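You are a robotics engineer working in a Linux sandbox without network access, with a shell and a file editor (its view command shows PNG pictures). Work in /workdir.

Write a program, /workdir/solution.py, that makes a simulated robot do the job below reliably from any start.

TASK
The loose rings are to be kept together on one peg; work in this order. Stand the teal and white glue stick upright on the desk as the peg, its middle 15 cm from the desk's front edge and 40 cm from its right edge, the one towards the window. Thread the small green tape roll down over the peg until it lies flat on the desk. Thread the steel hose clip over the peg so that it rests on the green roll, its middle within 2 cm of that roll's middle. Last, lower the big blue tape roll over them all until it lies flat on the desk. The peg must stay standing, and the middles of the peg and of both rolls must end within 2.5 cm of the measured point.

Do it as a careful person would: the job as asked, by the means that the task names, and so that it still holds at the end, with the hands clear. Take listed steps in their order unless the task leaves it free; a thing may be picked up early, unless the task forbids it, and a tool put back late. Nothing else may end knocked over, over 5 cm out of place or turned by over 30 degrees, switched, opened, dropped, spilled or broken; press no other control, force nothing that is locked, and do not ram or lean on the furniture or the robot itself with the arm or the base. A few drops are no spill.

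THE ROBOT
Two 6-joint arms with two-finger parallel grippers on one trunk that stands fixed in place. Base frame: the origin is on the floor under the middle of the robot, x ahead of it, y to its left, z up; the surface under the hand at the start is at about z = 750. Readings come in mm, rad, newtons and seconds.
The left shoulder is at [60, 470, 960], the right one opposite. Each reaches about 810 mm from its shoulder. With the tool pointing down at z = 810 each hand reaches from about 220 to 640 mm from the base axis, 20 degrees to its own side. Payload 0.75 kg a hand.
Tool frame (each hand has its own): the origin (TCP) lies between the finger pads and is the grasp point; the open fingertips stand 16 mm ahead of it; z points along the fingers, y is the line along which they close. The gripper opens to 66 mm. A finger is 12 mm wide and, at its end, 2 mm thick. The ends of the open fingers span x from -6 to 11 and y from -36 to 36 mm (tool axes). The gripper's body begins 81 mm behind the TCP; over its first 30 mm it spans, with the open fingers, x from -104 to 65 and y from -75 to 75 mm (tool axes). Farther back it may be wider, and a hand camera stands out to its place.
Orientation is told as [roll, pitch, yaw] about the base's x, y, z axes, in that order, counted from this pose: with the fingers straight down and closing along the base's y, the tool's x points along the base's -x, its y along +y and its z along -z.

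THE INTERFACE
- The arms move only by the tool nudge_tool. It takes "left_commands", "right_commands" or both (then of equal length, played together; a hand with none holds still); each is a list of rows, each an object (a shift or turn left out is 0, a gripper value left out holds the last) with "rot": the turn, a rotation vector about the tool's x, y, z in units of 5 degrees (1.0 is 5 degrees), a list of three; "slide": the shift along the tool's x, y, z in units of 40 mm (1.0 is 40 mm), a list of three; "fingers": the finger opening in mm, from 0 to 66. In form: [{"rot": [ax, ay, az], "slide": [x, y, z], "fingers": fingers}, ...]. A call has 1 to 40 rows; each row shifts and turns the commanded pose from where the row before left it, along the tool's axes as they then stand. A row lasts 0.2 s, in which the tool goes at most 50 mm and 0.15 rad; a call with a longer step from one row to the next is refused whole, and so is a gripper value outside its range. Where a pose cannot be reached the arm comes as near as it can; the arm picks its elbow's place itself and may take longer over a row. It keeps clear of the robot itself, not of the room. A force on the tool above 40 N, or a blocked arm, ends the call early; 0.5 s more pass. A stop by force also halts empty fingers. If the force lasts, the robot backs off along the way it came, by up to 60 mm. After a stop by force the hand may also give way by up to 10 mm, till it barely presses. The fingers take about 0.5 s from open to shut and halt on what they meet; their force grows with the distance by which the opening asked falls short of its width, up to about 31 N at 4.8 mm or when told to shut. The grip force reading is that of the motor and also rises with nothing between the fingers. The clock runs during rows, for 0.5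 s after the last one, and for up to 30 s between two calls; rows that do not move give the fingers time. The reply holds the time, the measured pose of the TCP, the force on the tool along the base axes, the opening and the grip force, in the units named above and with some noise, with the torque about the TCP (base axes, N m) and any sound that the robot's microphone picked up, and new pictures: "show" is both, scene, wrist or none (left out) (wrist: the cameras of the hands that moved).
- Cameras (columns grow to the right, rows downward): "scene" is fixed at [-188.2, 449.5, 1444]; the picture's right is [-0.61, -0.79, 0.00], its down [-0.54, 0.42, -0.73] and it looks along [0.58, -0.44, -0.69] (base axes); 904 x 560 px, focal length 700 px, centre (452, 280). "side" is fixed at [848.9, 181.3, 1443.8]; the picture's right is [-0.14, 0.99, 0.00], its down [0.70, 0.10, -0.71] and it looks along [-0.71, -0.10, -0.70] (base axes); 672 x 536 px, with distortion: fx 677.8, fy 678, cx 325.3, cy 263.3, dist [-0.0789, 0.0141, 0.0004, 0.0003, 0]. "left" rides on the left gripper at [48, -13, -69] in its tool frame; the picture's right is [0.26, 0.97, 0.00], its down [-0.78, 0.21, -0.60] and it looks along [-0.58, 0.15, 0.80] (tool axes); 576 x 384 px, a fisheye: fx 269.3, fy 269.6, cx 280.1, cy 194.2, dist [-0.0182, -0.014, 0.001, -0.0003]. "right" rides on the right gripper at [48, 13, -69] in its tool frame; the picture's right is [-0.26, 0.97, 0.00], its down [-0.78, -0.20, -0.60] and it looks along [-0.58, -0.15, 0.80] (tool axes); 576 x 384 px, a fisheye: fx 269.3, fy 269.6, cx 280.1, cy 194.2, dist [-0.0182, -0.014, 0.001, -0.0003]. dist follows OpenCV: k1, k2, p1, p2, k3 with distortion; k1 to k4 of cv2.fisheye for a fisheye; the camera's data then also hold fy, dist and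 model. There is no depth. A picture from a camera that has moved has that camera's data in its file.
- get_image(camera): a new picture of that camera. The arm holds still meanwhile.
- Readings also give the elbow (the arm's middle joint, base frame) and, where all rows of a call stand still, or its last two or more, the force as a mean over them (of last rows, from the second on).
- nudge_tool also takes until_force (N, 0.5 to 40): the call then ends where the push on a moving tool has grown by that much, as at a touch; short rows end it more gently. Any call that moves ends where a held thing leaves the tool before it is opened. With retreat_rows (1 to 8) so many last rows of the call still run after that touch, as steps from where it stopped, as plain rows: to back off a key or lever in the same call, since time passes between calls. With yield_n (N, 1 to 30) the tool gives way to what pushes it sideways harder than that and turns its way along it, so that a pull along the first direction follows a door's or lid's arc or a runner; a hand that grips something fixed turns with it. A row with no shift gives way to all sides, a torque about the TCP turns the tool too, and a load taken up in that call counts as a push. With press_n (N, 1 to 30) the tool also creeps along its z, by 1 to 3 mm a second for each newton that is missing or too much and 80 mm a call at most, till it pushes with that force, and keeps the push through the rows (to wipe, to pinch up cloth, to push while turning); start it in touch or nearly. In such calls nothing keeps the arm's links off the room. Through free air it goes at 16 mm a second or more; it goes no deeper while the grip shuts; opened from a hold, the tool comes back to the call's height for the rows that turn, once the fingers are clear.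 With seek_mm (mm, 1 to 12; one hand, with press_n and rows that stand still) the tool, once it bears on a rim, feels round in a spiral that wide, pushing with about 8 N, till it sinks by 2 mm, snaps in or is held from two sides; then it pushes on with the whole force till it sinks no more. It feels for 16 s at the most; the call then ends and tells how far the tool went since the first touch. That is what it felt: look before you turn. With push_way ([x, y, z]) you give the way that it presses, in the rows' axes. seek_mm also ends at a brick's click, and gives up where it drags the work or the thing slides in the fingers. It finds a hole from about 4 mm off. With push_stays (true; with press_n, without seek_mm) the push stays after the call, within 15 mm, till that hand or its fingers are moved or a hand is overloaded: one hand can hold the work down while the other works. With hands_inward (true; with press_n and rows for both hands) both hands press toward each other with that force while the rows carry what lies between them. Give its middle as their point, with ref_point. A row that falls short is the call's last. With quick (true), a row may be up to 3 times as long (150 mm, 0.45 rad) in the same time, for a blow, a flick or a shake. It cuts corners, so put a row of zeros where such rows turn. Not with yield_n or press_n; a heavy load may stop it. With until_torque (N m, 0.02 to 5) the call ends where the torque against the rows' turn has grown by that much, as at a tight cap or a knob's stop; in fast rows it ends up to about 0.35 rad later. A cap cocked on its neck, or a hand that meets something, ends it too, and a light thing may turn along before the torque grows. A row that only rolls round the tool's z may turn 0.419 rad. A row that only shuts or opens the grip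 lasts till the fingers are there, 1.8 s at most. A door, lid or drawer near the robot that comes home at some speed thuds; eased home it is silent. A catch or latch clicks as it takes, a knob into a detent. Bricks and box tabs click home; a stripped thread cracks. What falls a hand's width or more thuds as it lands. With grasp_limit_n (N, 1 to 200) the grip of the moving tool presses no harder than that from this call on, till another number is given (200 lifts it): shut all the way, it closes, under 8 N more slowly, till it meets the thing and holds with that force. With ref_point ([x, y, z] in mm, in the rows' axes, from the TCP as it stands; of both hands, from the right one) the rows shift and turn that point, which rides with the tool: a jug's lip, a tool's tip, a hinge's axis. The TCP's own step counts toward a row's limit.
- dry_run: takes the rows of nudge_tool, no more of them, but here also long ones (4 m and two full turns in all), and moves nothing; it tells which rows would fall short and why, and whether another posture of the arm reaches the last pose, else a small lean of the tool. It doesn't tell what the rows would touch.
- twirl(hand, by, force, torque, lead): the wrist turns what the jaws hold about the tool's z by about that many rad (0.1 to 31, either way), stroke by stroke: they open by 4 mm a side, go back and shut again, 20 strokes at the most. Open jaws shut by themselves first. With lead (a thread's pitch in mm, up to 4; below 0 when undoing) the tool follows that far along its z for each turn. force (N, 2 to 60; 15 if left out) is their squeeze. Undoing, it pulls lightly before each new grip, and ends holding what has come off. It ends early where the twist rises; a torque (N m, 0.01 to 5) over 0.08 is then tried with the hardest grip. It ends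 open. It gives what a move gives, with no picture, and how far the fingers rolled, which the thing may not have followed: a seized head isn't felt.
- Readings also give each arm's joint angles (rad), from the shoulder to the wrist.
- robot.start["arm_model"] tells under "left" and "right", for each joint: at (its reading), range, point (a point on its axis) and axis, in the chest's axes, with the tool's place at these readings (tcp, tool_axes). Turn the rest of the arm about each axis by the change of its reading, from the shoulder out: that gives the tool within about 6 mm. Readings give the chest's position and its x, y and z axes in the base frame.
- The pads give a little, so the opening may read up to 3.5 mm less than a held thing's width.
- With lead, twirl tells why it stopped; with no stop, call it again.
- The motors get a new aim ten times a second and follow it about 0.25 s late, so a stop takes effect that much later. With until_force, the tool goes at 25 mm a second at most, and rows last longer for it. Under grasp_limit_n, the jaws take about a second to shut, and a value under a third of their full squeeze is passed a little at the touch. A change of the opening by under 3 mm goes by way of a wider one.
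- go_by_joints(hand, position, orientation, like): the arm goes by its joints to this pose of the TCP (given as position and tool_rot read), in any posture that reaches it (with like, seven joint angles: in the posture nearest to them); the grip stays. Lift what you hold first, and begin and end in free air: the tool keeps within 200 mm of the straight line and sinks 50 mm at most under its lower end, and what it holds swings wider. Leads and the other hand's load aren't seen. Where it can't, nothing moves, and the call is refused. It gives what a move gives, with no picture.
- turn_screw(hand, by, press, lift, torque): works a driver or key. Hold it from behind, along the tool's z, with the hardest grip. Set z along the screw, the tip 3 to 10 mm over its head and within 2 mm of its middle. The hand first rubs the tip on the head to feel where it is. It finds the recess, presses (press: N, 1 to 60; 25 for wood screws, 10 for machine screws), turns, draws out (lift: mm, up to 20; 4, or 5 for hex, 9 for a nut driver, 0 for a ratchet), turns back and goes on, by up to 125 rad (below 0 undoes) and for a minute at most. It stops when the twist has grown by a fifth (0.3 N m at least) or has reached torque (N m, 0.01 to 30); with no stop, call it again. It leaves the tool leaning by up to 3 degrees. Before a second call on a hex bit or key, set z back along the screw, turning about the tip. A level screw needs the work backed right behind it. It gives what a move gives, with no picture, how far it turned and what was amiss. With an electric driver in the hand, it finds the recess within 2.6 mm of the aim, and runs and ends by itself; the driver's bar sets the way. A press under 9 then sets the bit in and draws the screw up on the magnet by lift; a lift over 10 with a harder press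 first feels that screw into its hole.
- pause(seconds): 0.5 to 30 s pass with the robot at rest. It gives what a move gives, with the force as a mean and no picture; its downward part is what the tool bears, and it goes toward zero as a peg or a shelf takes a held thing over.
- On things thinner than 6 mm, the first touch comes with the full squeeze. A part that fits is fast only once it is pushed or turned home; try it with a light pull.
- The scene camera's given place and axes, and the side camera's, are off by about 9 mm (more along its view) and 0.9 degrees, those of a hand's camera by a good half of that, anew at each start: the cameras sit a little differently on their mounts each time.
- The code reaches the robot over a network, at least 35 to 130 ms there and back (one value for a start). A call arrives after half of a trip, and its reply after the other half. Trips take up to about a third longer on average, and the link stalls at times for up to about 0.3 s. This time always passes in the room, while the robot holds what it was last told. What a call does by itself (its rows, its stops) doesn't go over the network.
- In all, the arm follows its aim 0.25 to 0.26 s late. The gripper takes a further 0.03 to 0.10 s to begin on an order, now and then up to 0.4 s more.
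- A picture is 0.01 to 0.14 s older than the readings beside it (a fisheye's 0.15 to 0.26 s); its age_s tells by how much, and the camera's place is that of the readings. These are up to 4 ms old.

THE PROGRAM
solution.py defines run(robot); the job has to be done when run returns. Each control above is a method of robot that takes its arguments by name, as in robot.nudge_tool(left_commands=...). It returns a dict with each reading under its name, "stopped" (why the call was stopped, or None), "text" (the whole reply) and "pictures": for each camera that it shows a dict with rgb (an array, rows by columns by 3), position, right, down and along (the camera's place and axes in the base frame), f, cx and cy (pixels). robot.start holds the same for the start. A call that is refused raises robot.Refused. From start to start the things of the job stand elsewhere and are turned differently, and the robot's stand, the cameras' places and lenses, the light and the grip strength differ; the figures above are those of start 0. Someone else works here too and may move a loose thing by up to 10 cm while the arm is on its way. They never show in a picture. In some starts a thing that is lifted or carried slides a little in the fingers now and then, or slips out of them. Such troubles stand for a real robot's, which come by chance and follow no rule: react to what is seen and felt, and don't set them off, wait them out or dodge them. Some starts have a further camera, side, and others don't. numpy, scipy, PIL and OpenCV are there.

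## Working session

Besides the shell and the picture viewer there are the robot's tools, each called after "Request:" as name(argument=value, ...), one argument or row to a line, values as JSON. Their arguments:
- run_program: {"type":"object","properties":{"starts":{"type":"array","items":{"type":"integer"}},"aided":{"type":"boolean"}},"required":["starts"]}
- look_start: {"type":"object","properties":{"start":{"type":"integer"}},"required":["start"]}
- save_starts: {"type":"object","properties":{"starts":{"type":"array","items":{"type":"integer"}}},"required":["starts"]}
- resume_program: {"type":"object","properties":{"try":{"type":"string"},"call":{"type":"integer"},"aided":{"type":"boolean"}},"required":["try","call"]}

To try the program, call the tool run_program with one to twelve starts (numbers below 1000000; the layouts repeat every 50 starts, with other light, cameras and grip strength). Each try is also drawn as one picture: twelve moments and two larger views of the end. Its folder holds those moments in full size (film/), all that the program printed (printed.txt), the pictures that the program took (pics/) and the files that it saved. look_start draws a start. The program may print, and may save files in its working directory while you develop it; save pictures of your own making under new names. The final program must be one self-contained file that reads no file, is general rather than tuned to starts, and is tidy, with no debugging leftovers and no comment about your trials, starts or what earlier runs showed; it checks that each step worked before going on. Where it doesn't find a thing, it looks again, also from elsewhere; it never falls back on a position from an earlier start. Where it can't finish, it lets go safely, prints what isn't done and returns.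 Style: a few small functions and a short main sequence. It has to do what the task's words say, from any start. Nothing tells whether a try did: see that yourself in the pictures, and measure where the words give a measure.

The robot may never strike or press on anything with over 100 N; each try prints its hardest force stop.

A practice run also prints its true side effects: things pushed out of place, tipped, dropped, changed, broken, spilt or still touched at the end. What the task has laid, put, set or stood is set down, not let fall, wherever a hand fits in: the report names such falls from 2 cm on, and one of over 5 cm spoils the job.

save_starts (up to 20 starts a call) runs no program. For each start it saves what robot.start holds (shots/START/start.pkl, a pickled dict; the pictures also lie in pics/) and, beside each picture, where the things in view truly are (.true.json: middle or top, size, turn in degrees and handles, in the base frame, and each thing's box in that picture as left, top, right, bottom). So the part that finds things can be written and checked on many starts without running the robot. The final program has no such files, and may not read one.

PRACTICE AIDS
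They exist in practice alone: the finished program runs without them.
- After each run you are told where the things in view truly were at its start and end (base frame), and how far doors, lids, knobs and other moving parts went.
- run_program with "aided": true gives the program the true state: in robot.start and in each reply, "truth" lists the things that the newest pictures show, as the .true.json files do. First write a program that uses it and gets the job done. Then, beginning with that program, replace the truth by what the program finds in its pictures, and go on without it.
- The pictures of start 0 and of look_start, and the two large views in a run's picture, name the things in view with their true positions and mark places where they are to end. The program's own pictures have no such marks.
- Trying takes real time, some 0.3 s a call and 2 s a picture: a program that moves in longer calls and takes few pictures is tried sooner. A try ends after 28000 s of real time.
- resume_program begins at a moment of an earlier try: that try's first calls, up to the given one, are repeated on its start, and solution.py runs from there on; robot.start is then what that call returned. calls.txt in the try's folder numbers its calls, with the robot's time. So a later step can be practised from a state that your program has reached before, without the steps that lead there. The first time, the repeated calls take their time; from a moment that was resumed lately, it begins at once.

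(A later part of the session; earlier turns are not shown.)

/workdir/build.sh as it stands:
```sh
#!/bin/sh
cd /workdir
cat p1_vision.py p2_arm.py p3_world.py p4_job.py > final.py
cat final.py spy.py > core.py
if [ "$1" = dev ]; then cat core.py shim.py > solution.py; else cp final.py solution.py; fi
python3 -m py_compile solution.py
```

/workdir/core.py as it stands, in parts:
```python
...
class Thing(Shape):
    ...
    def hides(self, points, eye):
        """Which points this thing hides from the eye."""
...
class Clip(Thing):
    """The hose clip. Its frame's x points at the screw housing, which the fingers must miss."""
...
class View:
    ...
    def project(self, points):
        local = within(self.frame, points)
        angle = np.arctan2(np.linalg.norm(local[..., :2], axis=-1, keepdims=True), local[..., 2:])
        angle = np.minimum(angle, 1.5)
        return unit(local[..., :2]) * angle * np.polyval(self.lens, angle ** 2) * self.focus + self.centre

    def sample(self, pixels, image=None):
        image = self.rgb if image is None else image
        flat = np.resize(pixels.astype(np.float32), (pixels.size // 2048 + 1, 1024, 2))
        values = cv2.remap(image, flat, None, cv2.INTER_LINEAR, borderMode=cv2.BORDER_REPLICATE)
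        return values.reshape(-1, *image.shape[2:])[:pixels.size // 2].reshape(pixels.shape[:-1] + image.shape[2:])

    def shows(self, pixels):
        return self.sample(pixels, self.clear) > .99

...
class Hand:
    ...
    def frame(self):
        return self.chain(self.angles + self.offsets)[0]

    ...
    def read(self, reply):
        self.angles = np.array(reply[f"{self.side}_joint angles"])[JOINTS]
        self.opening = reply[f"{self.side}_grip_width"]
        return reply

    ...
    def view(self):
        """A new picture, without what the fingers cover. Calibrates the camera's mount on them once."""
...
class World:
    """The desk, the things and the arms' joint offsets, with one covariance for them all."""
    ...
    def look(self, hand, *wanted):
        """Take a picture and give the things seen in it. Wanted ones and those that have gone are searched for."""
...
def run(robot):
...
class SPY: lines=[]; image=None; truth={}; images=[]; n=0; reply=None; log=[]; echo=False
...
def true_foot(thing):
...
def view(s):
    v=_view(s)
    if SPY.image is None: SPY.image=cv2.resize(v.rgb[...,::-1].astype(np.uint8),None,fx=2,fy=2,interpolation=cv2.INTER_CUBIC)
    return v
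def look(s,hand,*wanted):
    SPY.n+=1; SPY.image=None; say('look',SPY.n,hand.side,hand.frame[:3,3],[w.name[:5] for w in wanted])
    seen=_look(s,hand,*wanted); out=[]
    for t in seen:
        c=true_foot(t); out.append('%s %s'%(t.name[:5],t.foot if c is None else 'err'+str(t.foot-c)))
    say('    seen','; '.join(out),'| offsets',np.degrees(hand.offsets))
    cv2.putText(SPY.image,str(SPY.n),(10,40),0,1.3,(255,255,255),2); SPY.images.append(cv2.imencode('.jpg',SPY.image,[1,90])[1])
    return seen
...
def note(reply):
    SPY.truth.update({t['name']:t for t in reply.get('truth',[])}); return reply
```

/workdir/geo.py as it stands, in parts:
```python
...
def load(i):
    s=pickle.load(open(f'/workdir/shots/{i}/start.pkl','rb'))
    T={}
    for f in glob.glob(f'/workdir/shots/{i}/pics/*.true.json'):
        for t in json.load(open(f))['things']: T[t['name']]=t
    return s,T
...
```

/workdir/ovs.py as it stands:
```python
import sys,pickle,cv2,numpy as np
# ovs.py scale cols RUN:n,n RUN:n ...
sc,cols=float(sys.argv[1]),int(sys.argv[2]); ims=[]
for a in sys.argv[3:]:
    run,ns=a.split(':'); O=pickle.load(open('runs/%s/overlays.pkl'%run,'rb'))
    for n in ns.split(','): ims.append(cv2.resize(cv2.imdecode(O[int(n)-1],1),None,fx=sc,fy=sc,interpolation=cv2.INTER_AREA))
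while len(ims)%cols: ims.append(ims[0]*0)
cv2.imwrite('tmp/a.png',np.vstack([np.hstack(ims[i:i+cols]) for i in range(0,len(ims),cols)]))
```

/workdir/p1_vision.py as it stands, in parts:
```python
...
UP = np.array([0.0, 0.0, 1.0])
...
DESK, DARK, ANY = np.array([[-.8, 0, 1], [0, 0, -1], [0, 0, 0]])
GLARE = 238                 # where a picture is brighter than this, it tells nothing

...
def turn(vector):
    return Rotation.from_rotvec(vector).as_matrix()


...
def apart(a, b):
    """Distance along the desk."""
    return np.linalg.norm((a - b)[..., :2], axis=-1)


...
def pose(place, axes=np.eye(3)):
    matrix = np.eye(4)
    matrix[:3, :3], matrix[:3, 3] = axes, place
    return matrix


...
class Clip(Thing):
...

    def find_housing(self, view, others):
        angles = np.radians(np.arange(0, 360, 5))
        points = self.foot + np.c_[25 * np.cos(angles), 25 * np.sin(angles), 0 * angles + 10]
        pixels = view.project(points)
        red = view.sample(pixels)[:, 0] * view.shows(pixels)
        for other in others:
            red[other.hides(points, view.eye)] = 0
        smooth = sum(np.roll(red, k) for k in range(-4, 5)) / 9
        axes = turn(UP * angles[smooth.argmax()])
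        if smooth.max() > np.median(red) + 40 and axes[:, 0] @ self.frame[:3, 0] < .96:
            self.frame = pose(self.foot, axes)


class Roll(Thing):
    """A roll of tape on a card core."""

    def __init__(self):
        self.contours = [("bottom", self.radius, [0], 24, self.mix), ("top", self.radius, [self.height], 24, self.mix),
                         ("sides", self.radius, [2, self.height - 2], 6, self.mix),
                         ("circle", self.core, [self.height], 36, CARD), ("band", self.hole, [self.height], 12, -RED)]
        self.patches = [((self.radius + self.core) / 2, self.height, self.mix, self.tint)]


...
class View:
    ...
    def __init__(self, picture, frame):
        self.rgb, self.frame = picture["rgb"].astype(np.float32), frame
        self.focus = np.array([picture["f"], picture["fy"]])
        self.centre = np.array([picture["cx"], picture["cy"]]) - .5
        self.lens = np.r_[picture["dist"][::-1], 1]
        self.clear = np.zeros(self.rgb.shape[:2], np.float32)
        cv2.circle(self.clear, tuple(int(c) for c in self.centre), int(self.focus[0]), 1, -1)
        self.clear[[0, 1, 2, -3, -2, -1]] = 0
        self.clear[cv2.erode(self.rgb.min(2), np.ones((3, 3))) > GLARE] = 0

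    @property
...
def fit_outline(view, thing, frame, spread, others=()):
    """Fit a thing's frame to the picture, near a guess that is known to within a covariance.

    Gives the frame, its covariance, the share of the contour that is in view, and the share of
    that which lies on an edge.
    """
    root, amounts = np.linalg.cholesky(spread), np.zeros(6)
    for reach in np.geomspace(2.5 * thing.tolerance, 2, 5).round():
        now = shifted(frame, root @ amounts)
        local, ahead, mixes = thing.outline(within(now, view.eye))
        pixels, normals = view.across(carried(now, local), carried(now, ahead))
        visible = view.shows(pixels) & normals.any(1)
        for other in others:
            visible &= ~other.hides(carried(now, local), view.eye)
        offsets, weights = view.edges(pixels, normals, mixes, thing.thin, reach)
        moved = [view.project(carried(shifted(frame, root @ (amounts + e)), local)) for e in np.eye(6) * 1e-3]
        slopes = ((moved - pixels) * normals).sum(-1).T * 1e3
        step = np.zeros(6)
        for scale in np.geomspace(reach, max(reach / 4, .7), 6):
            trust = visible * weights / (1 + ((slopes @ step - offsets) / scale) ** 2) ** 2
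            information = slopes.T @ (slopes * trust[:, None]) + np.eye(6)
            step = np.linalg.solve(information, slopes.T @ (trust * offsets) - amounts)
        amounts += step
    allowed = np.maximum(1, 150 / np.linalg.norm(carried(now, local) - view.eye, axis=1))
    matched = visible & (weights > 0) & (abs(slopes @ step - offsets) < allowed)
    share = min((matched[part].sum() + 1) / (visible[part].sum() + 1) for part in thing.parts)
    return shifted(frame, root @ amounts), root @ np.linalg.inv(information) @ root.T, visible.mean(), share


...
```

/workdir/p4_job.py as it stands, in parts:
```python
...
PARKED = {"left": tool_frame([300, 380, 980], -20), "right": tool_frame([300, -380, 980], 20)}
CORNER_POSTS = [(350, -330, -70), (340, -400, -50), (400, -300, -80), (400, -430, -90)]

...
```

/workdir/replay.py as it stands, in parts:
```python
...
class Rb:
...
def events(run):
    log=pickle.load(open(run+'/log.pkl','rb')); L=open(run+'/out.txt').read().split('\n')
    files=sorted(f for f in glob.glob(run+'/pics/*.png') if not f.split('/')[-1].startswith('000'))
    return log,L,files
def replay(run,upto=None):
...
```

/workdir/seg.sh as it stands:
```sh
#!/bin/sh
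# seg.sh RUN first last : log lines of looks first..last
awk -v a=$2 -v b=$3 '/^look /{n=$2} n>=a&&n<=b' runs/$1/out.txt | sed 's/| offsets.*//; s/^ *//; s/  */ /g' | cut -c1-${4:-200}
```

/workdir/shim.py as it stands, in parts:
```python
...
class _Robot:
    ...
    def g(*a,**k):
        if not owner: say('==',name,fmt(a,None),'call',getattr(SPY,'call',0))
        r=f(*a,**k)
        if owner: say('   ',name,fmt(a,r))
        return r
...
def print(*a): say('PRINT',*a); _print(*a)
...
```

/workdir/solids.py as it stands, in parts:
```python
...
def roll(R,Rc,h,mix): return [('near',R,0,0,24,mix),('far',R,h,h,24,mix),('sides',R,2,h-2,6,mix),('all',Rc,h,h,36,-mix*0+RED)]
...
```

View /workdir/tmp/a.png

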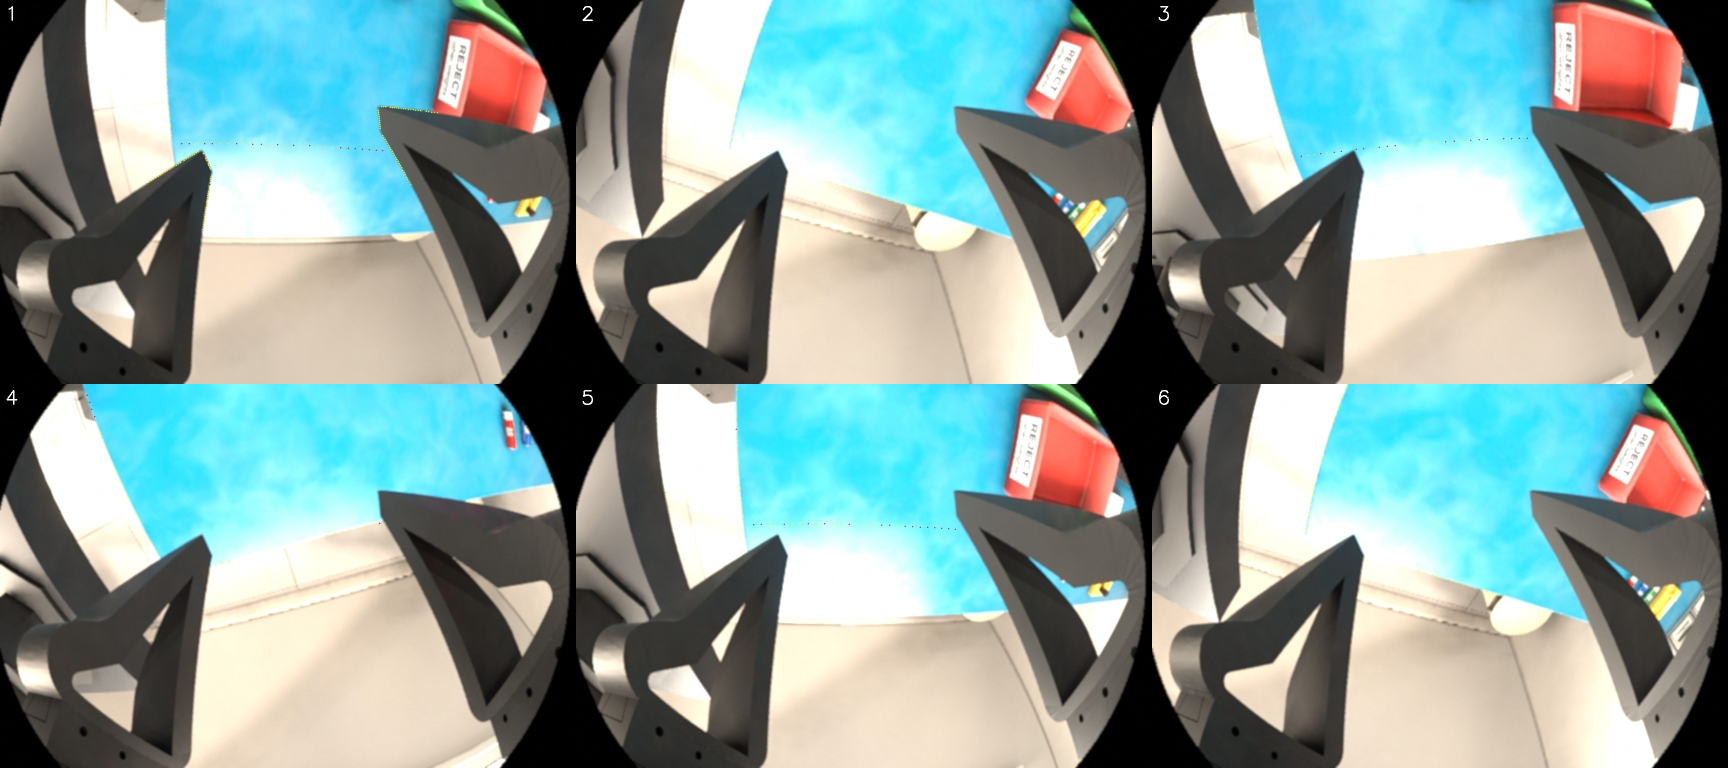

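```bash
cd /workdir; ./seg.sh 021_start32 52 64 | grep -v "fit desk\|fit green\|fit glue" | cut -c1-190; python3 ovs.py 0.5 3 021_start32:53,55,56,57,58,62
```

```text
look 52 right [426.4 -99. 900.7] ['green']
fit hose c vis 1.00 match 0.94 shift [ 0. -0.2 0.1] [ 0.1 0. -0. ]
seen desk err[ 2. -2.2 -0.1]; glue err[ 4.2 -6.1 0.4]; green err[ 3.9 -6.8 0.3]; hose err[ 3.9 -7.4 -0.4] 
== pick right hose clip [ 525.6 -176.7 770.3] yaw -40 lean 25 call 129
glide right [ 484. -142.1 900. ] yaw -40 lean 25 err [ 0.2 -0.4 0.8] t=207
fingers 62 -> 62.0
look 53 right [ 484.4 -142.3 900.1] ['hose ']
fit hose c vis 1.00 match 0.90 shift [-1.3 -2.2 -0.3] [-0.2 0.2 -0. ]
seen hose err[ 3.6 -7.7 -0.4] 
glide right [ 525.3 -176.9 900. ] yaw -40 lean 25 err [-2.1 -1. -1.1] t=210
look 54 right [ 523.2 -177.9 898.9] ['hose ']
fit hose c vis 0.69 match 1.00 shift [0.6 0.1 0.3] [ 0. -0. -0.1]
seen desk err[ 1.6 -2.8 -0. ]; hose err[ 3.7 -7.4 -0.5] 
glide right [ 525.4 -176.7 840.3] yaw -40 lean 25 err [2.7 1.2 0.2] t=213
glide right [ 525.4 -176.7 840.3] yaw -40 lean 25 err [-0.5 -1.1 -3.8] t=214
glide right [ 525.4 -176.7 840.3] yaw -40 lean 25 err [-0.9 0.7 1.1] t=215
look 55 right [ 524.5 -175.9 841.3] ['hose ']
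fit hose c vis 1.00 match 0.90 shift [ 0.3 0.2 -0.7] [0.2 0.1 0. ]
seen hose err[ 3.8 -7.3 -0.5] 
glide right [ 525.5 -176.6 810.3] yaw -40 lean 25 err [-0.6 0.1 3.1] t=218
glide right [ 525.5 -176.6 810.3] yaw -40 lean 25 err [-0.4 -0.4 -0.7] t=219
look 56 right [ 525.1 -177. 809.6] ['hose ']
fit hose c vis 1.00 match 0.92 shift [-0.3 0.8 -1. ] [0.3 0. 0. ]
seen hose err[ 3.8 -7.2 -0.5] 
PRINT Trying again: the hose clip lies otherwise than planned.
== pick right hose clip [ 527.1 -176.3 770.2] yaw 20 lean 15 call 141
glide right [ 525.6 -177.2 900. ] yaw -40 lean 25 err [ 0.8 -0.3 -2.8] t=222
glide right [ 495.5 -187.8 900. ] yaw 20 lean 15 err [-0.7 -0.1 1.4] t=226
look 57 right [ 494.8 -187.9 901.4] ['hose ']
fit hose c vis 1.00 match 0.98 shift [-0.9 -0.7 -0. ] [ 0.1 0.1 -0.3]
seen glue err[ 4.1 -5.8 0.4]; green err[ 4.2 -6.5 0.3]; hose err[ 3.8 -7.3 -0.5] 
PRINT Trying again: the hose clip lies otherwise than planned.
== pick right hose clip [ 526.8 -177.6 770.2] yaw -40 lean 15 call 144
glide right [ 501.1 -156. 900. ] yaw -40 lean 15 err [-0. 0.5 1.2] t=231
look 58 right [ 501.1 -155.6 901.2] ['hose ']
fit hose c vis 1.00 match 0.90 shift [-0. 0.5 -0.2] [0.1 0.1 0. ]
seen desk err[ 1.9 -3.4 -0. ]; hose err[ 3.8 -7.1 -0.5] 
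glide right [ 526.9 -177.4 900. ] yaw -40 lean 15 err [ 0.7 -1.4 -1.1] t=233
look 59 right [ 527.6 -178.9 898.9] ['hose ']
fit hose c vis 1.00 match 0.90 shift [ 0.3 -1. -1.1] [ 0. 0.1 -0. ]
seen desk err[ 1.8 -3.5 -0. ]; hose err[ 3.7 -7.2 -0.5] 
glide right [ 526.8 -177.5 840.2] yaw -40 lean 15 err [-0.1 -0.1 1.9] t=236
look 60 right [ 526.7 -177.6 842. ] ['hose ']
fit hose c vis 1.00 match 0.90 shift [-0.1 0.1 -1.3] [0.1 0.1 0. ]
seen hose err[ 3.8 -7.1 -0.5] 
glide right [ 526.9 -177.5 810.2] yaw -40 lean 15 err [-0.6 -1. -1.6] t=239
look 61 right [ 526.3 -178.5 808.6] ['hose ']
fit hose c vis 1.00 match 0.92 shift [0.4 0.4 0.2] [0.3 0. 0. ]
seen hose err[ 3.8 -7.1 -0.5] 
glide right [ 526.9 -177.4 792.2] yaw -40 lean 15 err [-1.1 -1.1 -1.7] t=241
look 62 right [ 525.8 -178.5 790.5] ['hose ']
fit hose c vis 1.00 match 0.90 shift [-0. -0.2 -0.6] [ 0.4 0.2 -0. ]
seen hose err[ 3.8 -7.1 -0.5] 
PRINT Trying again: the hose clip lies otherwise than planned.
== pick right hose clip [ 525.3 -176.9 770.2] yaw 25 lean 25 call 154
glide right [ 526.5 -177.7 900. ] yaw -40 lean 15 err [0.6 1.2 0.1] t=245
glide right [ 475.6 -200. 900. ] yaw 25 lean 25 err [-0.9 2.1 3.4] t=249
look 63 right [ 474.8 -197.9 903.4] ['hose ']
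fit hose c vis 1.00 match 0.94 shift [-0.9 -0.3 -0.4] [ 0.2 0.1 -0.3]
seen glue err[ 4.3 -5.4 0.4]; green err[ 4.3 -6.3 0.3]; hose err[ 3.8 -7. -0.5] 
PRINT Trying again: the hose clip lies otherwise than planned.
== pick right hose clip [ 525.4 -176.2 770.2] yaw -40 lean 25 call 157
glide right [ 483.4 -140.9 900. ] yaw -40 lean 25 err [-0.4 0.2 0.6] t=254
look 64 right [ 483. -140.8 900.6] ['hose ']
fit hose c vis 1.00 match 0.92 shift [ 0.7 -0. 1.1] [ 0.1 -0.1 -0.1]
seen hose err[ 3.9 -7. -0.5] 
glide right [ 525.5 -176.2 900. ] yaw -40 lean 25 err [ 0.4 -1.3 -0.8] t=256
```

View /workdir/tmp/a.png

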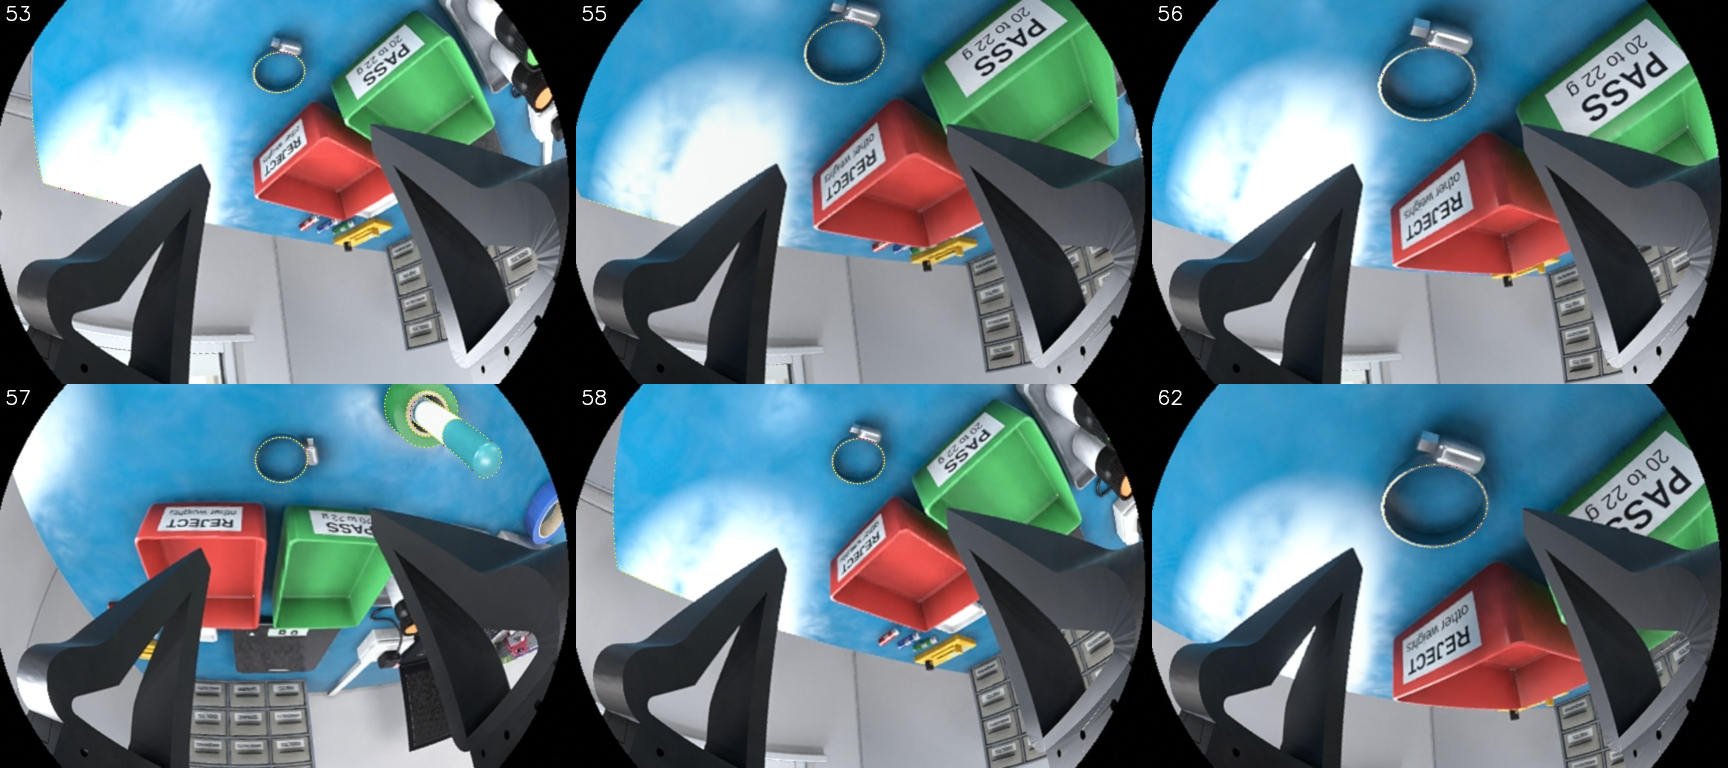

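```bash
cd /workdir; cat replay.py; ls runs | tr '\n' ' '; ls runs/021_start32 runs/021_start32/pics | head -30; nproc; free -g
```

```text
"""Replay the looks of dev runs through the present vision code; writes tmp/rp_RUN.txt and gives statistics."""
import sys,re,glob,pickle,os
os.environ['OMP_NUM_THREADS']='1'
from core import *
import core
from multiprocessing import Pool
cv2.setNumThreads(1)
class Rb:
    def nudge_tool(s,**k): return s.reply
def events(run):
    log=pickle.load(open(run+'/log.pkl','rb')); L=open(run+'/out.txt').read().split('\n')
    files=sorted(f for f in glob.glob(run+'/pics/*.png') if not f.split('/')[-1].startswith('000'))
    return log,L,files
def replay(run,upto=None):
    log,L,files=events(run); SPY.lines=[]; SPY.images=[]; SPY.n=0; SPY.truth={}
    rb=Rb(); rb.start=note(log[0][2]); W=World(rb); H={h.side:h for h in W.hands}; N={t.name[:5]:t for t in (W.desk,*W.things)}
    at=0; n=0; stats=[]; thing=hand=None; final=False
    def forward(test):
        nonlocal at
        while True:
            at+=1; name,k,r=log[at]; note(r)
            if test(k): return k,r
    for l in L:
        w=l.split()
        if l.startswith('== pick'): hand,thing=H[w[2]],N[' '.join(w[3:])[:5]]
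        if l.startswith('== place'): final=apart(np.array(re.findall(r'-?[\d.]+',l)[:3],float),W.goal)<60 
        if l.startswith('look'):
            k,r=forward(lambda k:'show' in k); h=H[w[2]]; r=dict(r); r['pictures']={h.side:dict(r['pictures'][h.side],rgb=cv2.imread(files[n])[...,::-1])}; n+=1; rb.reply=r
            wanted=[N[x] for x in re.findall(r"'(.*?)'",l)]
            if upto==n: return W,h,wanted
            before={t:t.frame is not None for t in W.things}; seen=W.look(h,*wanted)
            for t in seen:
                c=true_foot(t)
                if c is not None: stats.append(('err',t.name,n,t.foot-c))
            for t in wanted:
                if t not in seen and before.get(t): stats.append(('miss',t.name,n,0))
            for t in W.things:
                if before[t] and t.frame is None: stats.append(('gone',t.name,n,0))
            if h.load and true_foot(h.load) is not None: stats.append(('held',h.load.name,n,h.load.foot-true_foot(h.load)))
        if w[:1]==['fingers']:
            k,r=forward(lambda k:any('fingers' in v[0] for v in k.values() if isinstance(v,list))); h=H[list(k)[0].split('_')[0]]
            if w[1]=='0' and thing.frame is not None:
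                h.read(log[at-1][2]); g=np.linalg.solve(h.frame,thing.frame); g[1,3]=np.sign(g[1,3])*thing.hold.radius; h.load,h.grip,thing.placed=thing,g,False
            elif h.load:
                t=h.load; z=DESK_Z+W.green.height*(t is W.clip and final); f=level(h,h.frame,pose([*t.foot[:2],z]))@h.grip; W.put(t,f,2); h.load=None; t.placed=final
        if 'slipped out' in l: hand.load=None; thing.frame=None
    open('tmp/rp_%s.txt'%run[5:],'w').write('\n'.join(SPY.lines)); pickle.dump(SPY.images,open('tmp/rp_%s.pkl'%run[5:],'wb'))
    return run,stats,[(l.split()[1],float(l.split('vis')[1].split()[0]),float(l.split('match')[1].split()[0])) for l in SPY.lines if l.startswith('    fit')]
if __name__=='__main__':
    runs=sorted(sum([glob.glob('runs/%s*'%a) for a in sys.argv[1:]],[])); S=[]; F=[]
    with Pool(2) as p:
        for run,stats,fits in p.imap(replay,runs):
            S+=stats; F+=fits
            print(run[5:],' '.join('%s:%s@%d'%(k,t[:4],n) for k,t,n,e in stats if k in('miss','gone') or np.linalg.norm(e)>13)[:200],flush=True)
    for kind in ('err','held'):
        for t in ['desk',*TRUE]:
            E=np.array([e for k,name,n,e in S if k==kind and name==t])
            if len(E): print(kind,t[:5],len(E),'mean',np.median(E,0),'sd',np.median(abs(E-np.median(E,0)),0)*1.5)
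    for t in ('desk','glue','green','hose','blue'):
        M=np.array([m for name,v,m in F if name==t and v>.3]); print(t,len(M),'match hist',np.histogram(M,[0,.15,.3,.45,.6,.75,.9,1.01])[0])
003_start0 004_start0 004_start11 004_start2 004_start22 005_start0 006_start0 007_start11 007_start2 008_start11 009_start1 009_start19 009_start25 009_start32 009_start6 009_start8 010_start6 011_start1 012_start0 012_start2 012_start3 012_start4 013_start2 014_start10 014_start11 014_start12 014_start13 014_start14 014_start5 014_start6 014_start7 014_start8 014_start9 015_start7 016_start15 016_start16 016_start17 016_start18 016_start19 016_start20 016_start21 016_start22 016_start23 016_start24 017_start21 018_start1 018_start13 018_start16 018_start21 018_start31 018_start9 019_start21 020_start25 021_start26 021_start27 021_start28 021_start29 021_start30 021_start31 021_start32 021_start33 021_start34 021_start35 runs/021_start32:
calls.txt
film
film.png
log.pkl
out.txt
overlays.pkl
pics
printed.txt
solution.py

runs/021_start32/pics:
000_left.json
000_left.png
000_right.json
000_right.png
000_scene.json
000_scene.png
000_side.json
000_side.png
004_right.json
004_right.png
006_right.json
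006_right.png
009_right.json
009_right.png
013_right.json
013_right.png
017_left.json
017_left.png
2
               total        used        free      shared  buff/cache   available
Mem:               3           0           3           0           0           3
Swap:              0           0           0
```

```bash
cd /workdir; cat > t_house.py <<'EOF'
"""collect polar samples round the clip for each look that sees it on the desk"""
import replay as R, core, glob, pickle, sys, numpy as np
from core import *
from multiprocessing import Pool
DATA=[]
orig=Clip.find_housing
RAD=np.arange(10,48,1.); ANG=np.radians(np.arange(0,360,5)); ZS=[0,5,10]
def spy(s,view,others):
    t=SPY.truth.get('hose clip')
    if t is not None:
        P=np.array([[[s.foot+[r*np.cos(a),r*np.sin(a),z] for a in ANG] for r in RAD] for z in ZS])
        px=view.project(P); ok=view.shows(px)
        for o in others: ok&=~o.hides(P.reshape(-1,3),view.eye).reshape(ok.shape)
        DATA.append(dict(n=SPY.n,rgb=view.sample(px).astype(np.uint8),ok=ok,yaw=t['yaw'],eye=view.eye-s.foot,err=s.foot-true_foot(s)))
    orig(s,view,others)
Clip.find_housing=spy
def job(run):
    DATA.clear()
    try: R.replay(run)
    except Exception as e: print(run,repr(e))
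    return [dict(d,run=run[5:]) for d in DATA]
if __name__=='__main__':
    runs=sorted(sum([glob.glob('runs/%s*'%a) for a in sys.argv[1:]],[]))
    with Pool(2) as p: D=sum(p.map(job,runs,1),[])
    pickle.dump(D,open('tmp/house.pkl','wb')); print(len(D))
EOF
time timeout 570 python3 t_house.py 016 020 021
```

```text
291
real	5m39.407s
user	10m30.687s
sys	0m17.663s
```

```bash
cd /workdir; cat > t_house2.py <<'EOF'
import pickle,numpy as np,cv2
D=pickle.load(open('tmp/house.pkl','rb'))
RAD=np.arange(10,48,1.); A=np.arange(0,360,5)
def sm(v,k=4): return sum(np.roll(v,j) for j in range(-k,k+1))/(2*k+1)
def R(d,z,r,ch=None):
    c=d['rgb'][z,int(r-10)].astype(float); return c,d['ok'][z,int(r-10)]
def old(d):
    c,ok=R(d,2,25); red=c[:,0]*ok; s=sm(red); return s-np.median(red)
def diff(ro,z=2,mix=[1,0,0],ri=25):
    def f(d):
        c,ok=R(d,z,ri); o,ok2=R(d,z,ro); v=((c-o)@mix)*ok; return sm(v)
    return f
def both(ro,rin,mix=[1,0,0],z=2):
    def f(d):
        c,ok=R(d,z,25); o,ok2=R(d,z,ro); i,_=R(d,z,rin); v=np.minimum((c-o)@mix,(c-i)@mix)*ok; return sm(v)
    return f
def grey(ro):
    def f(d):
        c,ok=R(d,2,25); o,ok2=R(d,2,ro); g=lambda c:c.min(1)/(c.max(1)+10); return sm((g(c)-g(o))*ok)*200
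    return f
def grey0(d):
    c,ok=R(d,2,25); v=c.min(1)/(c.max(1)+10)*ok*200; return sm(v)-np.median(v)
def ev(name,f,thr):
    E=[];S=[]
    for d in D:
        s=f(d); e=(A[s.argmax()]-(d['yaw']-90)+180)%360-180; E.append(e); S.append(s.max())
    E=np.array(E);S=np.array(S); m=np.median(E); bad=abs(E-m)>20
    print('%-14s med %.0f sd %.1f bad %d | over thr: n %d bad %d | bad scores max %s | good 5%% %.0f 50%% %.0f'%(name,m,E[~bad].std(),bad.sum(),(S>thr).sum(),(bad&(S>thr)).sum(),np.sort(S[bad])[::-1][:5].round(),*np.percentile(S[~bad],[5,50])))
    return bad,S
ev('old',old,40)
for ro in (34,37,40): ev('diff%d'%ro,diff(ro),40)
for ro in (34,37,40): ev('RB%d'%ro,diff(ro,mix=[1,0,-.6]),40)
for ro in (34,37,40): ev('grey%d'%ro,grey(ro),40)
ev('grey0',grey0,40)
ev('both',both(37,14),40)
EOF
python3 t_house2.py
```

```text
old            med 3 sd 3.3 bad 47 | over thr: n 284 bad 42 | bad scores max [175. 158. 137. 130. 129.] | good 5% 69 50% 120
diff34         med 3 sd 3.5 bad 11 | over thr: n 271 bad 2 | bad scores max [56. 55. 31. 29. 28.] | good 5% 54 50% 124
diff37         med 3 sd 3.4 bad 14 | over thr: n 267 bad 1 | bad scores max [71. 37. 37. 36. 34.] | good 5% 63 50% 121
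diff40         med 3 sd 3.2 bad 18 | over thr: n 273 bad 7 | bad scores max [137. 109.  80.  73.  52.] | good 5% 67 50% 116
RB34           med 3 sd 4.0 bad 15 | over thr: n 266 bad 1 | bad scores max [68. 37. 37. 35. 29.] | good 5% 50 50% 92
RB37           med 3 sd 4.0 bad 19 | over thr: n 268 bad 2 | bad scores max [70. 41. 32. 29. 29.] | good 5% 58 50% 99
RB40           med 3 sd 3.5 bad 20 | over thr: n 267 bad 3 | bad scores max [72. 47. 43. 35. 35.] | good 5% 61 50% 105
grey34         med 3 sd 4.8 bad 10 | over thr: n 272 bad 1 | bad scores max [41. 34. 29. 29. 28.] | good 5% 46 50% 118
grey37         med 3 sd 4.7 bad 9 | over thr: n 269 bad 0 | bad scores max [32. 30. 30. 29. 29.] | good 5% 44 50% 120
grey40         med 3 sd 4.2 bad 13 | over thr: n 269 bad 0 | bad scores max [35. 35. 35. 33. 33.] | good 5% 55 50% 118
grey0          med 3 sd 3.5 bad 23 | over thr: n 279 bad 15 | bad scores max [105.  92.  91.  89.  84.] | good 5% 66 50% 117
both           med 3 sd 3.1 bad 22 | over thr: n 260 bad 4 | bad scores max [86. 80. 53. 47. 37.] | good 5% 47 50% 114
```

```bash
cd /workdir; cat >> t_house2.py <<'EOF'
f=grey(37)
for decay in (.5,.7,.85):
    bad=0; last=None; out=[]
    for d in D:
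        key=(d['run'],round(d['yaw']/3))
        if last is None or key[0]!=last[0] or abs(key[1]-last[1])>1: evd=0
        last=key; evd=decay*evd+f(d); e=(A[evd.argmax()]-(d['yaw']-90)+180)%360-180-3
        if abs(e)>20: out.append((d['run'][4:],d['n'],int(np.linalg.norm(d['eye'])),int(f(d).max())))
    print(decay,len(out),out)
EOF
python3 t_house2.py | tail -3; ls shots | wc -l; ls shots/33 shots/33/pics; python3 - <<'EOF'
import cv2,numpy as np,glob
rows=[]
for s in range(40):
    r=[s]
    for c in ('left','right'):
        im=cv2.imread(glob.glob('/workdir/shots/%d/pics/*%s.png'%(s,c))[0])[...,::-1].astype(float)
        m=(im[...,2]>im[...,0]+60)&(im[...,1]>im[...,0]+40)&(im[...,2]>im[...,1]); 
        r+=[np.median(im[m],0).astype(int).tolist(), round(float((im.min(2)>238).mean()),2)]
    rows.append(r)
for r in sorted(rows,key=lambda r:r[3][1]): print(r)
EOF
```

```text
0.5 8 [('start15', 4, 258, 23), ('start15', 37, 260, 30), ('start16', 3, 218, 28), ('start22', 3, 212, 32), ('start31', 30, 253, 30), ('start31', 31, 236, 29), ('start31', 32, 226, 29), ('start31', 33, 222, 26)]
0.7 7 [('start15', 4, 258, 23), ('start15', 37, 260, 30), ('start16', 3, 218, 28), ('start22', 3, 212, 32), ('start31', 31, 236, 29), ('start31', 32, 226, 29), ('start31', 33, 222, 26)]
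0.85 6 [('start15', 4, 258, 23), ('start15', 37, 260, 30), ('start16', 3, 218, 28), ('start22', 3, 212, 32), ('start31', 32, 226, 29), ('start31', 33, 222, 26)]
40
shots/33:
pics
start.pkl

shots/33/pics:
000_left.json
000_left.png
000_left.true.json
000_right.json
000_right.png
000_right.true.json
000_scene.json
000_scene.png
000_scene.true.json
000_side.json
000_side.png
000_side.true.json
[13, [48, 116, 145], 0.0, [41, 105, 135], 0.01]
[0, [45, 106, 146], 0.0, [47, 108, 143], 0.0]
[36, [65, 138, 165], 0.01, [50, 109, 128], 0.0]
[8, [52, 116, 147], 0.0, [48, 110, 139], 0.0]
[5, [50, 119, 157], 0.0, [39, 112, 151], 0.0]
[7, [53, 113, 139], 0.0, [52, 115, 140], 0.0]
[19, [66, 140, 177], 0.01, [52, 118, 153], 0.0]
[6, [49, 121, 151], 0.01, [46, 120, 149], 0.0]
[25, [66, 138, 179], 0.02, [55, 128, 166], 0.0]
[3, [57, 127, 157], 0.02, [49, 130, 164], 0.0]
[15, [49, 111, 139], 0.0, [57, 130, 173], 0.0]
[16, [46, 103, 131], 0.0, [56, 130, 161], 0.0]
[30, [53, 117, 153], 0.0, [54, 131, 169], 0.0]
[31, [70, 154, 202], 0.02, [54, 131, 174], 0.0]
[11, [50, 112, 151], 0.0, [59, 132, 176], 0.0]
[37, [51, 114, 146], 0.0, [59, 134, 176], 0.02]
[10, [40, 103, 138], 0.0, [50, 135, 175], 0.01]
[29, [53, 115, 147], 0.0, [60, 135, 173], 0.0]
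[39, [42, 107, 144], 0.0, [51, 135, 176], 0.0]
[12, [64, 143, 186], 0.01, [62, 139, 179], 0.0]
[26, [42, 105, 144], 0.0, [54, 139, 182], 0.0]
[34, [45, 102, 122], 0.0, [57, 139, 166], 0.01]
[18, [41, 101, 135], 0.0, [57, 141, 187], 0.0]
[9, [47, 114, 150], 0.0, [63, 142, 178], 0.01]
[24, [65, 147, 190], 0.02, [63, 145, 185], 0.0]
[14, [49, 122, 153], 0.0, [57, 147, 178], 0.0]
[2, [49, 107, 135], 0.0, [67, 149, 187], 0.01]
[28, [53, 122, 164], 0.0, [60, 149, 198], 0.01]
[1, [47, 115, 146], 0.02, [52, 150, 191], 0.0]
[23, [45, 114, 146], 0.0, [58, 150, 190], 0.04]
[4, [51, 120, 151], 0.0, [55, 151, 199], 0.01]
[38, [46, 115, 153], 0.01, [54, 151, 204], 0.01]
[21, [58, 131, 167], 0.0, [65, 152, 195], 0.01]
[22, [47, 113, 150], 0.0, [67, 152, 192], 0.01]
[32, [51, 128, 174], 0.0, [60, 154, 203], 0.01]
[35, [55, 133, 166], 0.03, [60, 155, 195], 0.02]
[20, [58, 134, 169], 0.02, [61, 157, 197], 0.01]
[27, [52, 123, 152], 0.02, [68, 161, 193], 0.03]
[17, [48, 116, 144], 0.0, [60, 164, 206], 0.02]
[33, [42, 106, 133], 0.01, [80, 190, 225], 0.09]
```

```bash
cd /workdir; for f in p1_vision p2_arm p3_world p4_job; do cp $f.py old/${f}_021.py; done; python3 - <<'EOF'
import re
s=open('p1_vision.py').read()
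old=s[s.index("    def find_housing"):s.index("class Roll(Thing)")]
new='''    def find_housing(self, view, others):
        """Turn the frame to where the picture is greyer just outside the band than farther out."""
        angles = np.radians(np.arange(0, 360, 5))
        rays = np.c_[np.cos(angles), np.sin(angles), 0 * angles]
        points = self.foot + 10 * UP + np.array([25 * rays, 37 * rays])
        pixels = view.project(points)
        colours = view.sample(pixels)
        inner, outer = colours.min(-1) / (colours.max(-1) + 10)
        steel = (inner - outer) * view.shows(pixels[0])
        for other in others:
            steel[other.hides(points[0], view.eye)] = 0
        smooth = sum(np.roll(steel, k) for k in range(-4, 5)) / 9
        if smooth.max() > .2 and rays[smooth.argmax()] @ self.frame[:3, 0] < .96:
            self.frame = pose(self.foot, turn(UP * angles[smooth.argmax()]))


'''
s=s.replace(old,new)
s=s.replace('''        self.clear[cv2.erode(self.rgb.min(2), np.ones((3, 3))) > GLARE] = 0
''','''        self.glare = cv2.erode(self.rgb.min(2), np.ones((3, 3)))
''')
s=s.replace('''    share = min((matched''','''    visible &= matched | (view.sample(pixels, view.glare) < GLARE)
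    share = min((matched''')
s=s.replace("# where a picture is brighter than this, it tells nothing","# where a picture is brighter than this, an edge may not show")
open('p1_vision.py','w').write(s)
s=open('p4_job.py').read()
s=s.replace("CORNER_POSTS = [(350, -330, -70), (340, -400, -50), (400, -300, -80), (400, -430, -90)]",
"CORNER_POSTS = [(350, -550, 70), (390, -530, 95), (340, -400, -50), (400, -430, -90), (350, -330, -70)]")
open('p4_job.py','w').write(s)
EOF
./build.sh dev; cat > t_desk.py <<'EOF'
"""desk search on the first looks of recorded runs, with simulated exposure gains"""
import sys,glob,pickle
from replay import *
def job(run):
    log,L,files=events(run); out=[]
    shots=[r for _,k,r in log if 'show' in k]; n=len([l for l in L[:[i for i,l in enumerate(L+['look 99 left']) if l.startswith('look') and ('left' in l or "'gl" in l or "'bl" in l)][0]] if l.startswith('look')])
    for gain in GAINS:
        row=[]
        for i in range(min(n,5)):
            SPY.truth={}; rb=Rb(); rb.start=note(log[0][2]); W=World(rb); h=W.right; r=dict(shots[i])
            rgb=np.clip(cv2.imread(files[i])[...,::-1]*gain,0,255).astype(np.uint8)
            r['pictures']={'right':dict(r['pictures']['right'],rgb=rgb)}; rb.reply=note(r)
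            for _,_,q in log: 
                if true_foot(W.desk) is None: note(q)
            seen=W.look(h,W.desk)
            row.append('-' if not seen else '%.0f'%apart(W.desk.foot,true_foot(W.desk)))
        out.append('%-12s'%' '.join(row))
    return run[5:]+' '+' | '.join(out)
GAINS=(.7,1,1.3,1.6)
if __name__=='__main__':
    runs=sorted(sum([glob.glob('runs/%s*'%a) for a in sys.argv[1:]],[]))
    with Pool(2) as p:
        for l in p.imap(job,runs): print(l,flush=True)
EOF
time python3 t_desk.py 016 020 021
```

```text
016_start15 21 15        | 21 15        | 21 20        | 20 19       
016_start16 12 10        | 12 10        | 12 11        | - 14        
016_start17 14 10        | 8 9          | 7 12         | 14 10       
016_start18 30 18        | 30 18        | 30 19        | - 17        
016_start19 - - 7 2      | - - 7 2      | - - 9 2      | - - 7 2     
016_start20 7 3          | 7 4          | 8 3          | 11 2        
016_start21 - 2 -        | - 2 -        | - 3 -        | - 6 -       
016_start22 12 6         | 10 6         | 10 8         | - 7         
016_start23 12 18        | 10 18        | 10 18        | 8 17        
016_start24 2 4          | 2 1          | 2 8          | 3 5         
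020_start25 - - 10 2     | - - 10 2     | - - 10 2     | - - 7 -     
021_start26 21 11        | 24 11        | 24 11        | 21 12       
021_start27 11 -         | 11 -         | 16 -         | 56 -        
021_start28 14 -         | 14 -         | 12 -         | 10 -        
021_start29 3 -          | 3 -          | 4 -          | 5 -         
021_start30 - - 8 6      | - - 8 6      | - - 8 6      | - - 9 7     
021_start31 14 4         | 14 4         | 13 7         | - 10        
021_start32 3 1          | 3 1          | 5 8          | 6 1         
021_start33 - - - - -    | - - - - -    | - - - 44 -   | - - - - -   
021_start34 5 4          | 5 5          | 7 3          | 7 1         
021_start35 1 2          | 1 3          | 3 4          | 5 9         
real	1m3.929s
user	1m58.050s
sys	0m6.186s
```

```bash
cd /workdir; cat > t_desk2.py <<'EOF'
import sys
from replay import *
ims=[]
for a in sys.argv[1:]:
    run,ns=a.split(':'); log,L,files=events('runs/'+run); shots=[r for _,k,r in log if 'show' in k]
    for i in ns.split(','):
        i=int(i)-1; SPY.truth={}; SPY.lines=[]; rb=Rb(); rb.start=note(log[0][2]); W=World(rb); h=W.right; r=dict(shots[i])
        r['pictures']={'right':dict(r['pictures']['right'],rgb=cv2.imread(files[i])[...,::-1])}; rb.reply=note(r)
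        W.look(h,W.desk); print(run,i+1,true_foot(W.desk),*[l for l in SPY.lines if 'desk' in l][1:],sep='\n  '); ims.append(cv2.resize(SPY.image,None,fx=.5,fy=.5,interpolation=cv2.INTER_AREA))
while len(ims)%3: ims.append(ims[0]*0)
cv2.imwrite('tmp/a.png',np.vstack([np.hstack(ims[i:i+3]) for i in range(0,len(ims),3)]))
EOF
python3 t_desk2.py 021_start30:1,2 021_start28:2 021_start33:2,4 016_start21:1
```

```text
021_start30
  1
  [ 300. -420.  750.]
      best desk   0.64 [ 289.9 -415.1  750. ] 2828 0.1s
      fit desk   vis 0.28 match 1.00 shift [ 7.4 -9.3  0.6] [-1.2  1.4  1. ]
021_start30
  2
  [ 300. -420.  750.]
      best desk   0.56 [ 286.8 -422.1  750. ] 2828 0.1s
      fit desk   vis 0.19 match 1.00 shift [ 8.9  1.3 -0.2] [-0.3  0.1  1.3]
021_start28
  2
  [ 250. -420.  750.]
      best desk   0.61 [ 258.2 -429.4  750. ] 2756 0.1s
      fit desk   vis 0.24 match 1.00 shift [ 2.6 -1.8  0.1] [-0.6  0.4  1.9]
021_start33
  2
  [ 250. -520.  750.]
      best desk   0.60 [ 246.7 -501.4  750. ] 2772 0.1s
      fit desk   vis 0.28 match 1.00 shift [ -6.  -24.6   5.2] [-2.5  4.2  1. ]
021_start33
  4
  [ 250. -520.  750.]
      best desk   0.68 [ 233.5 -507.3  750. ] 2756 0.1s
      fit desk   vis 0.28 match 0.93 shift [  1.5 -14.1   1. ] [-0.5 -0.   1.3]
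016_start21
  1
  [ 250. -520.  750.]
      best desk   0.56 [ 244.5 -452.7  750. ] 2676 0.1s
      fit desk   vis 0.36 match 0.33 shift [-0.8 12.9 -1.7] [ 0.7 -0.2 -4.1]
```

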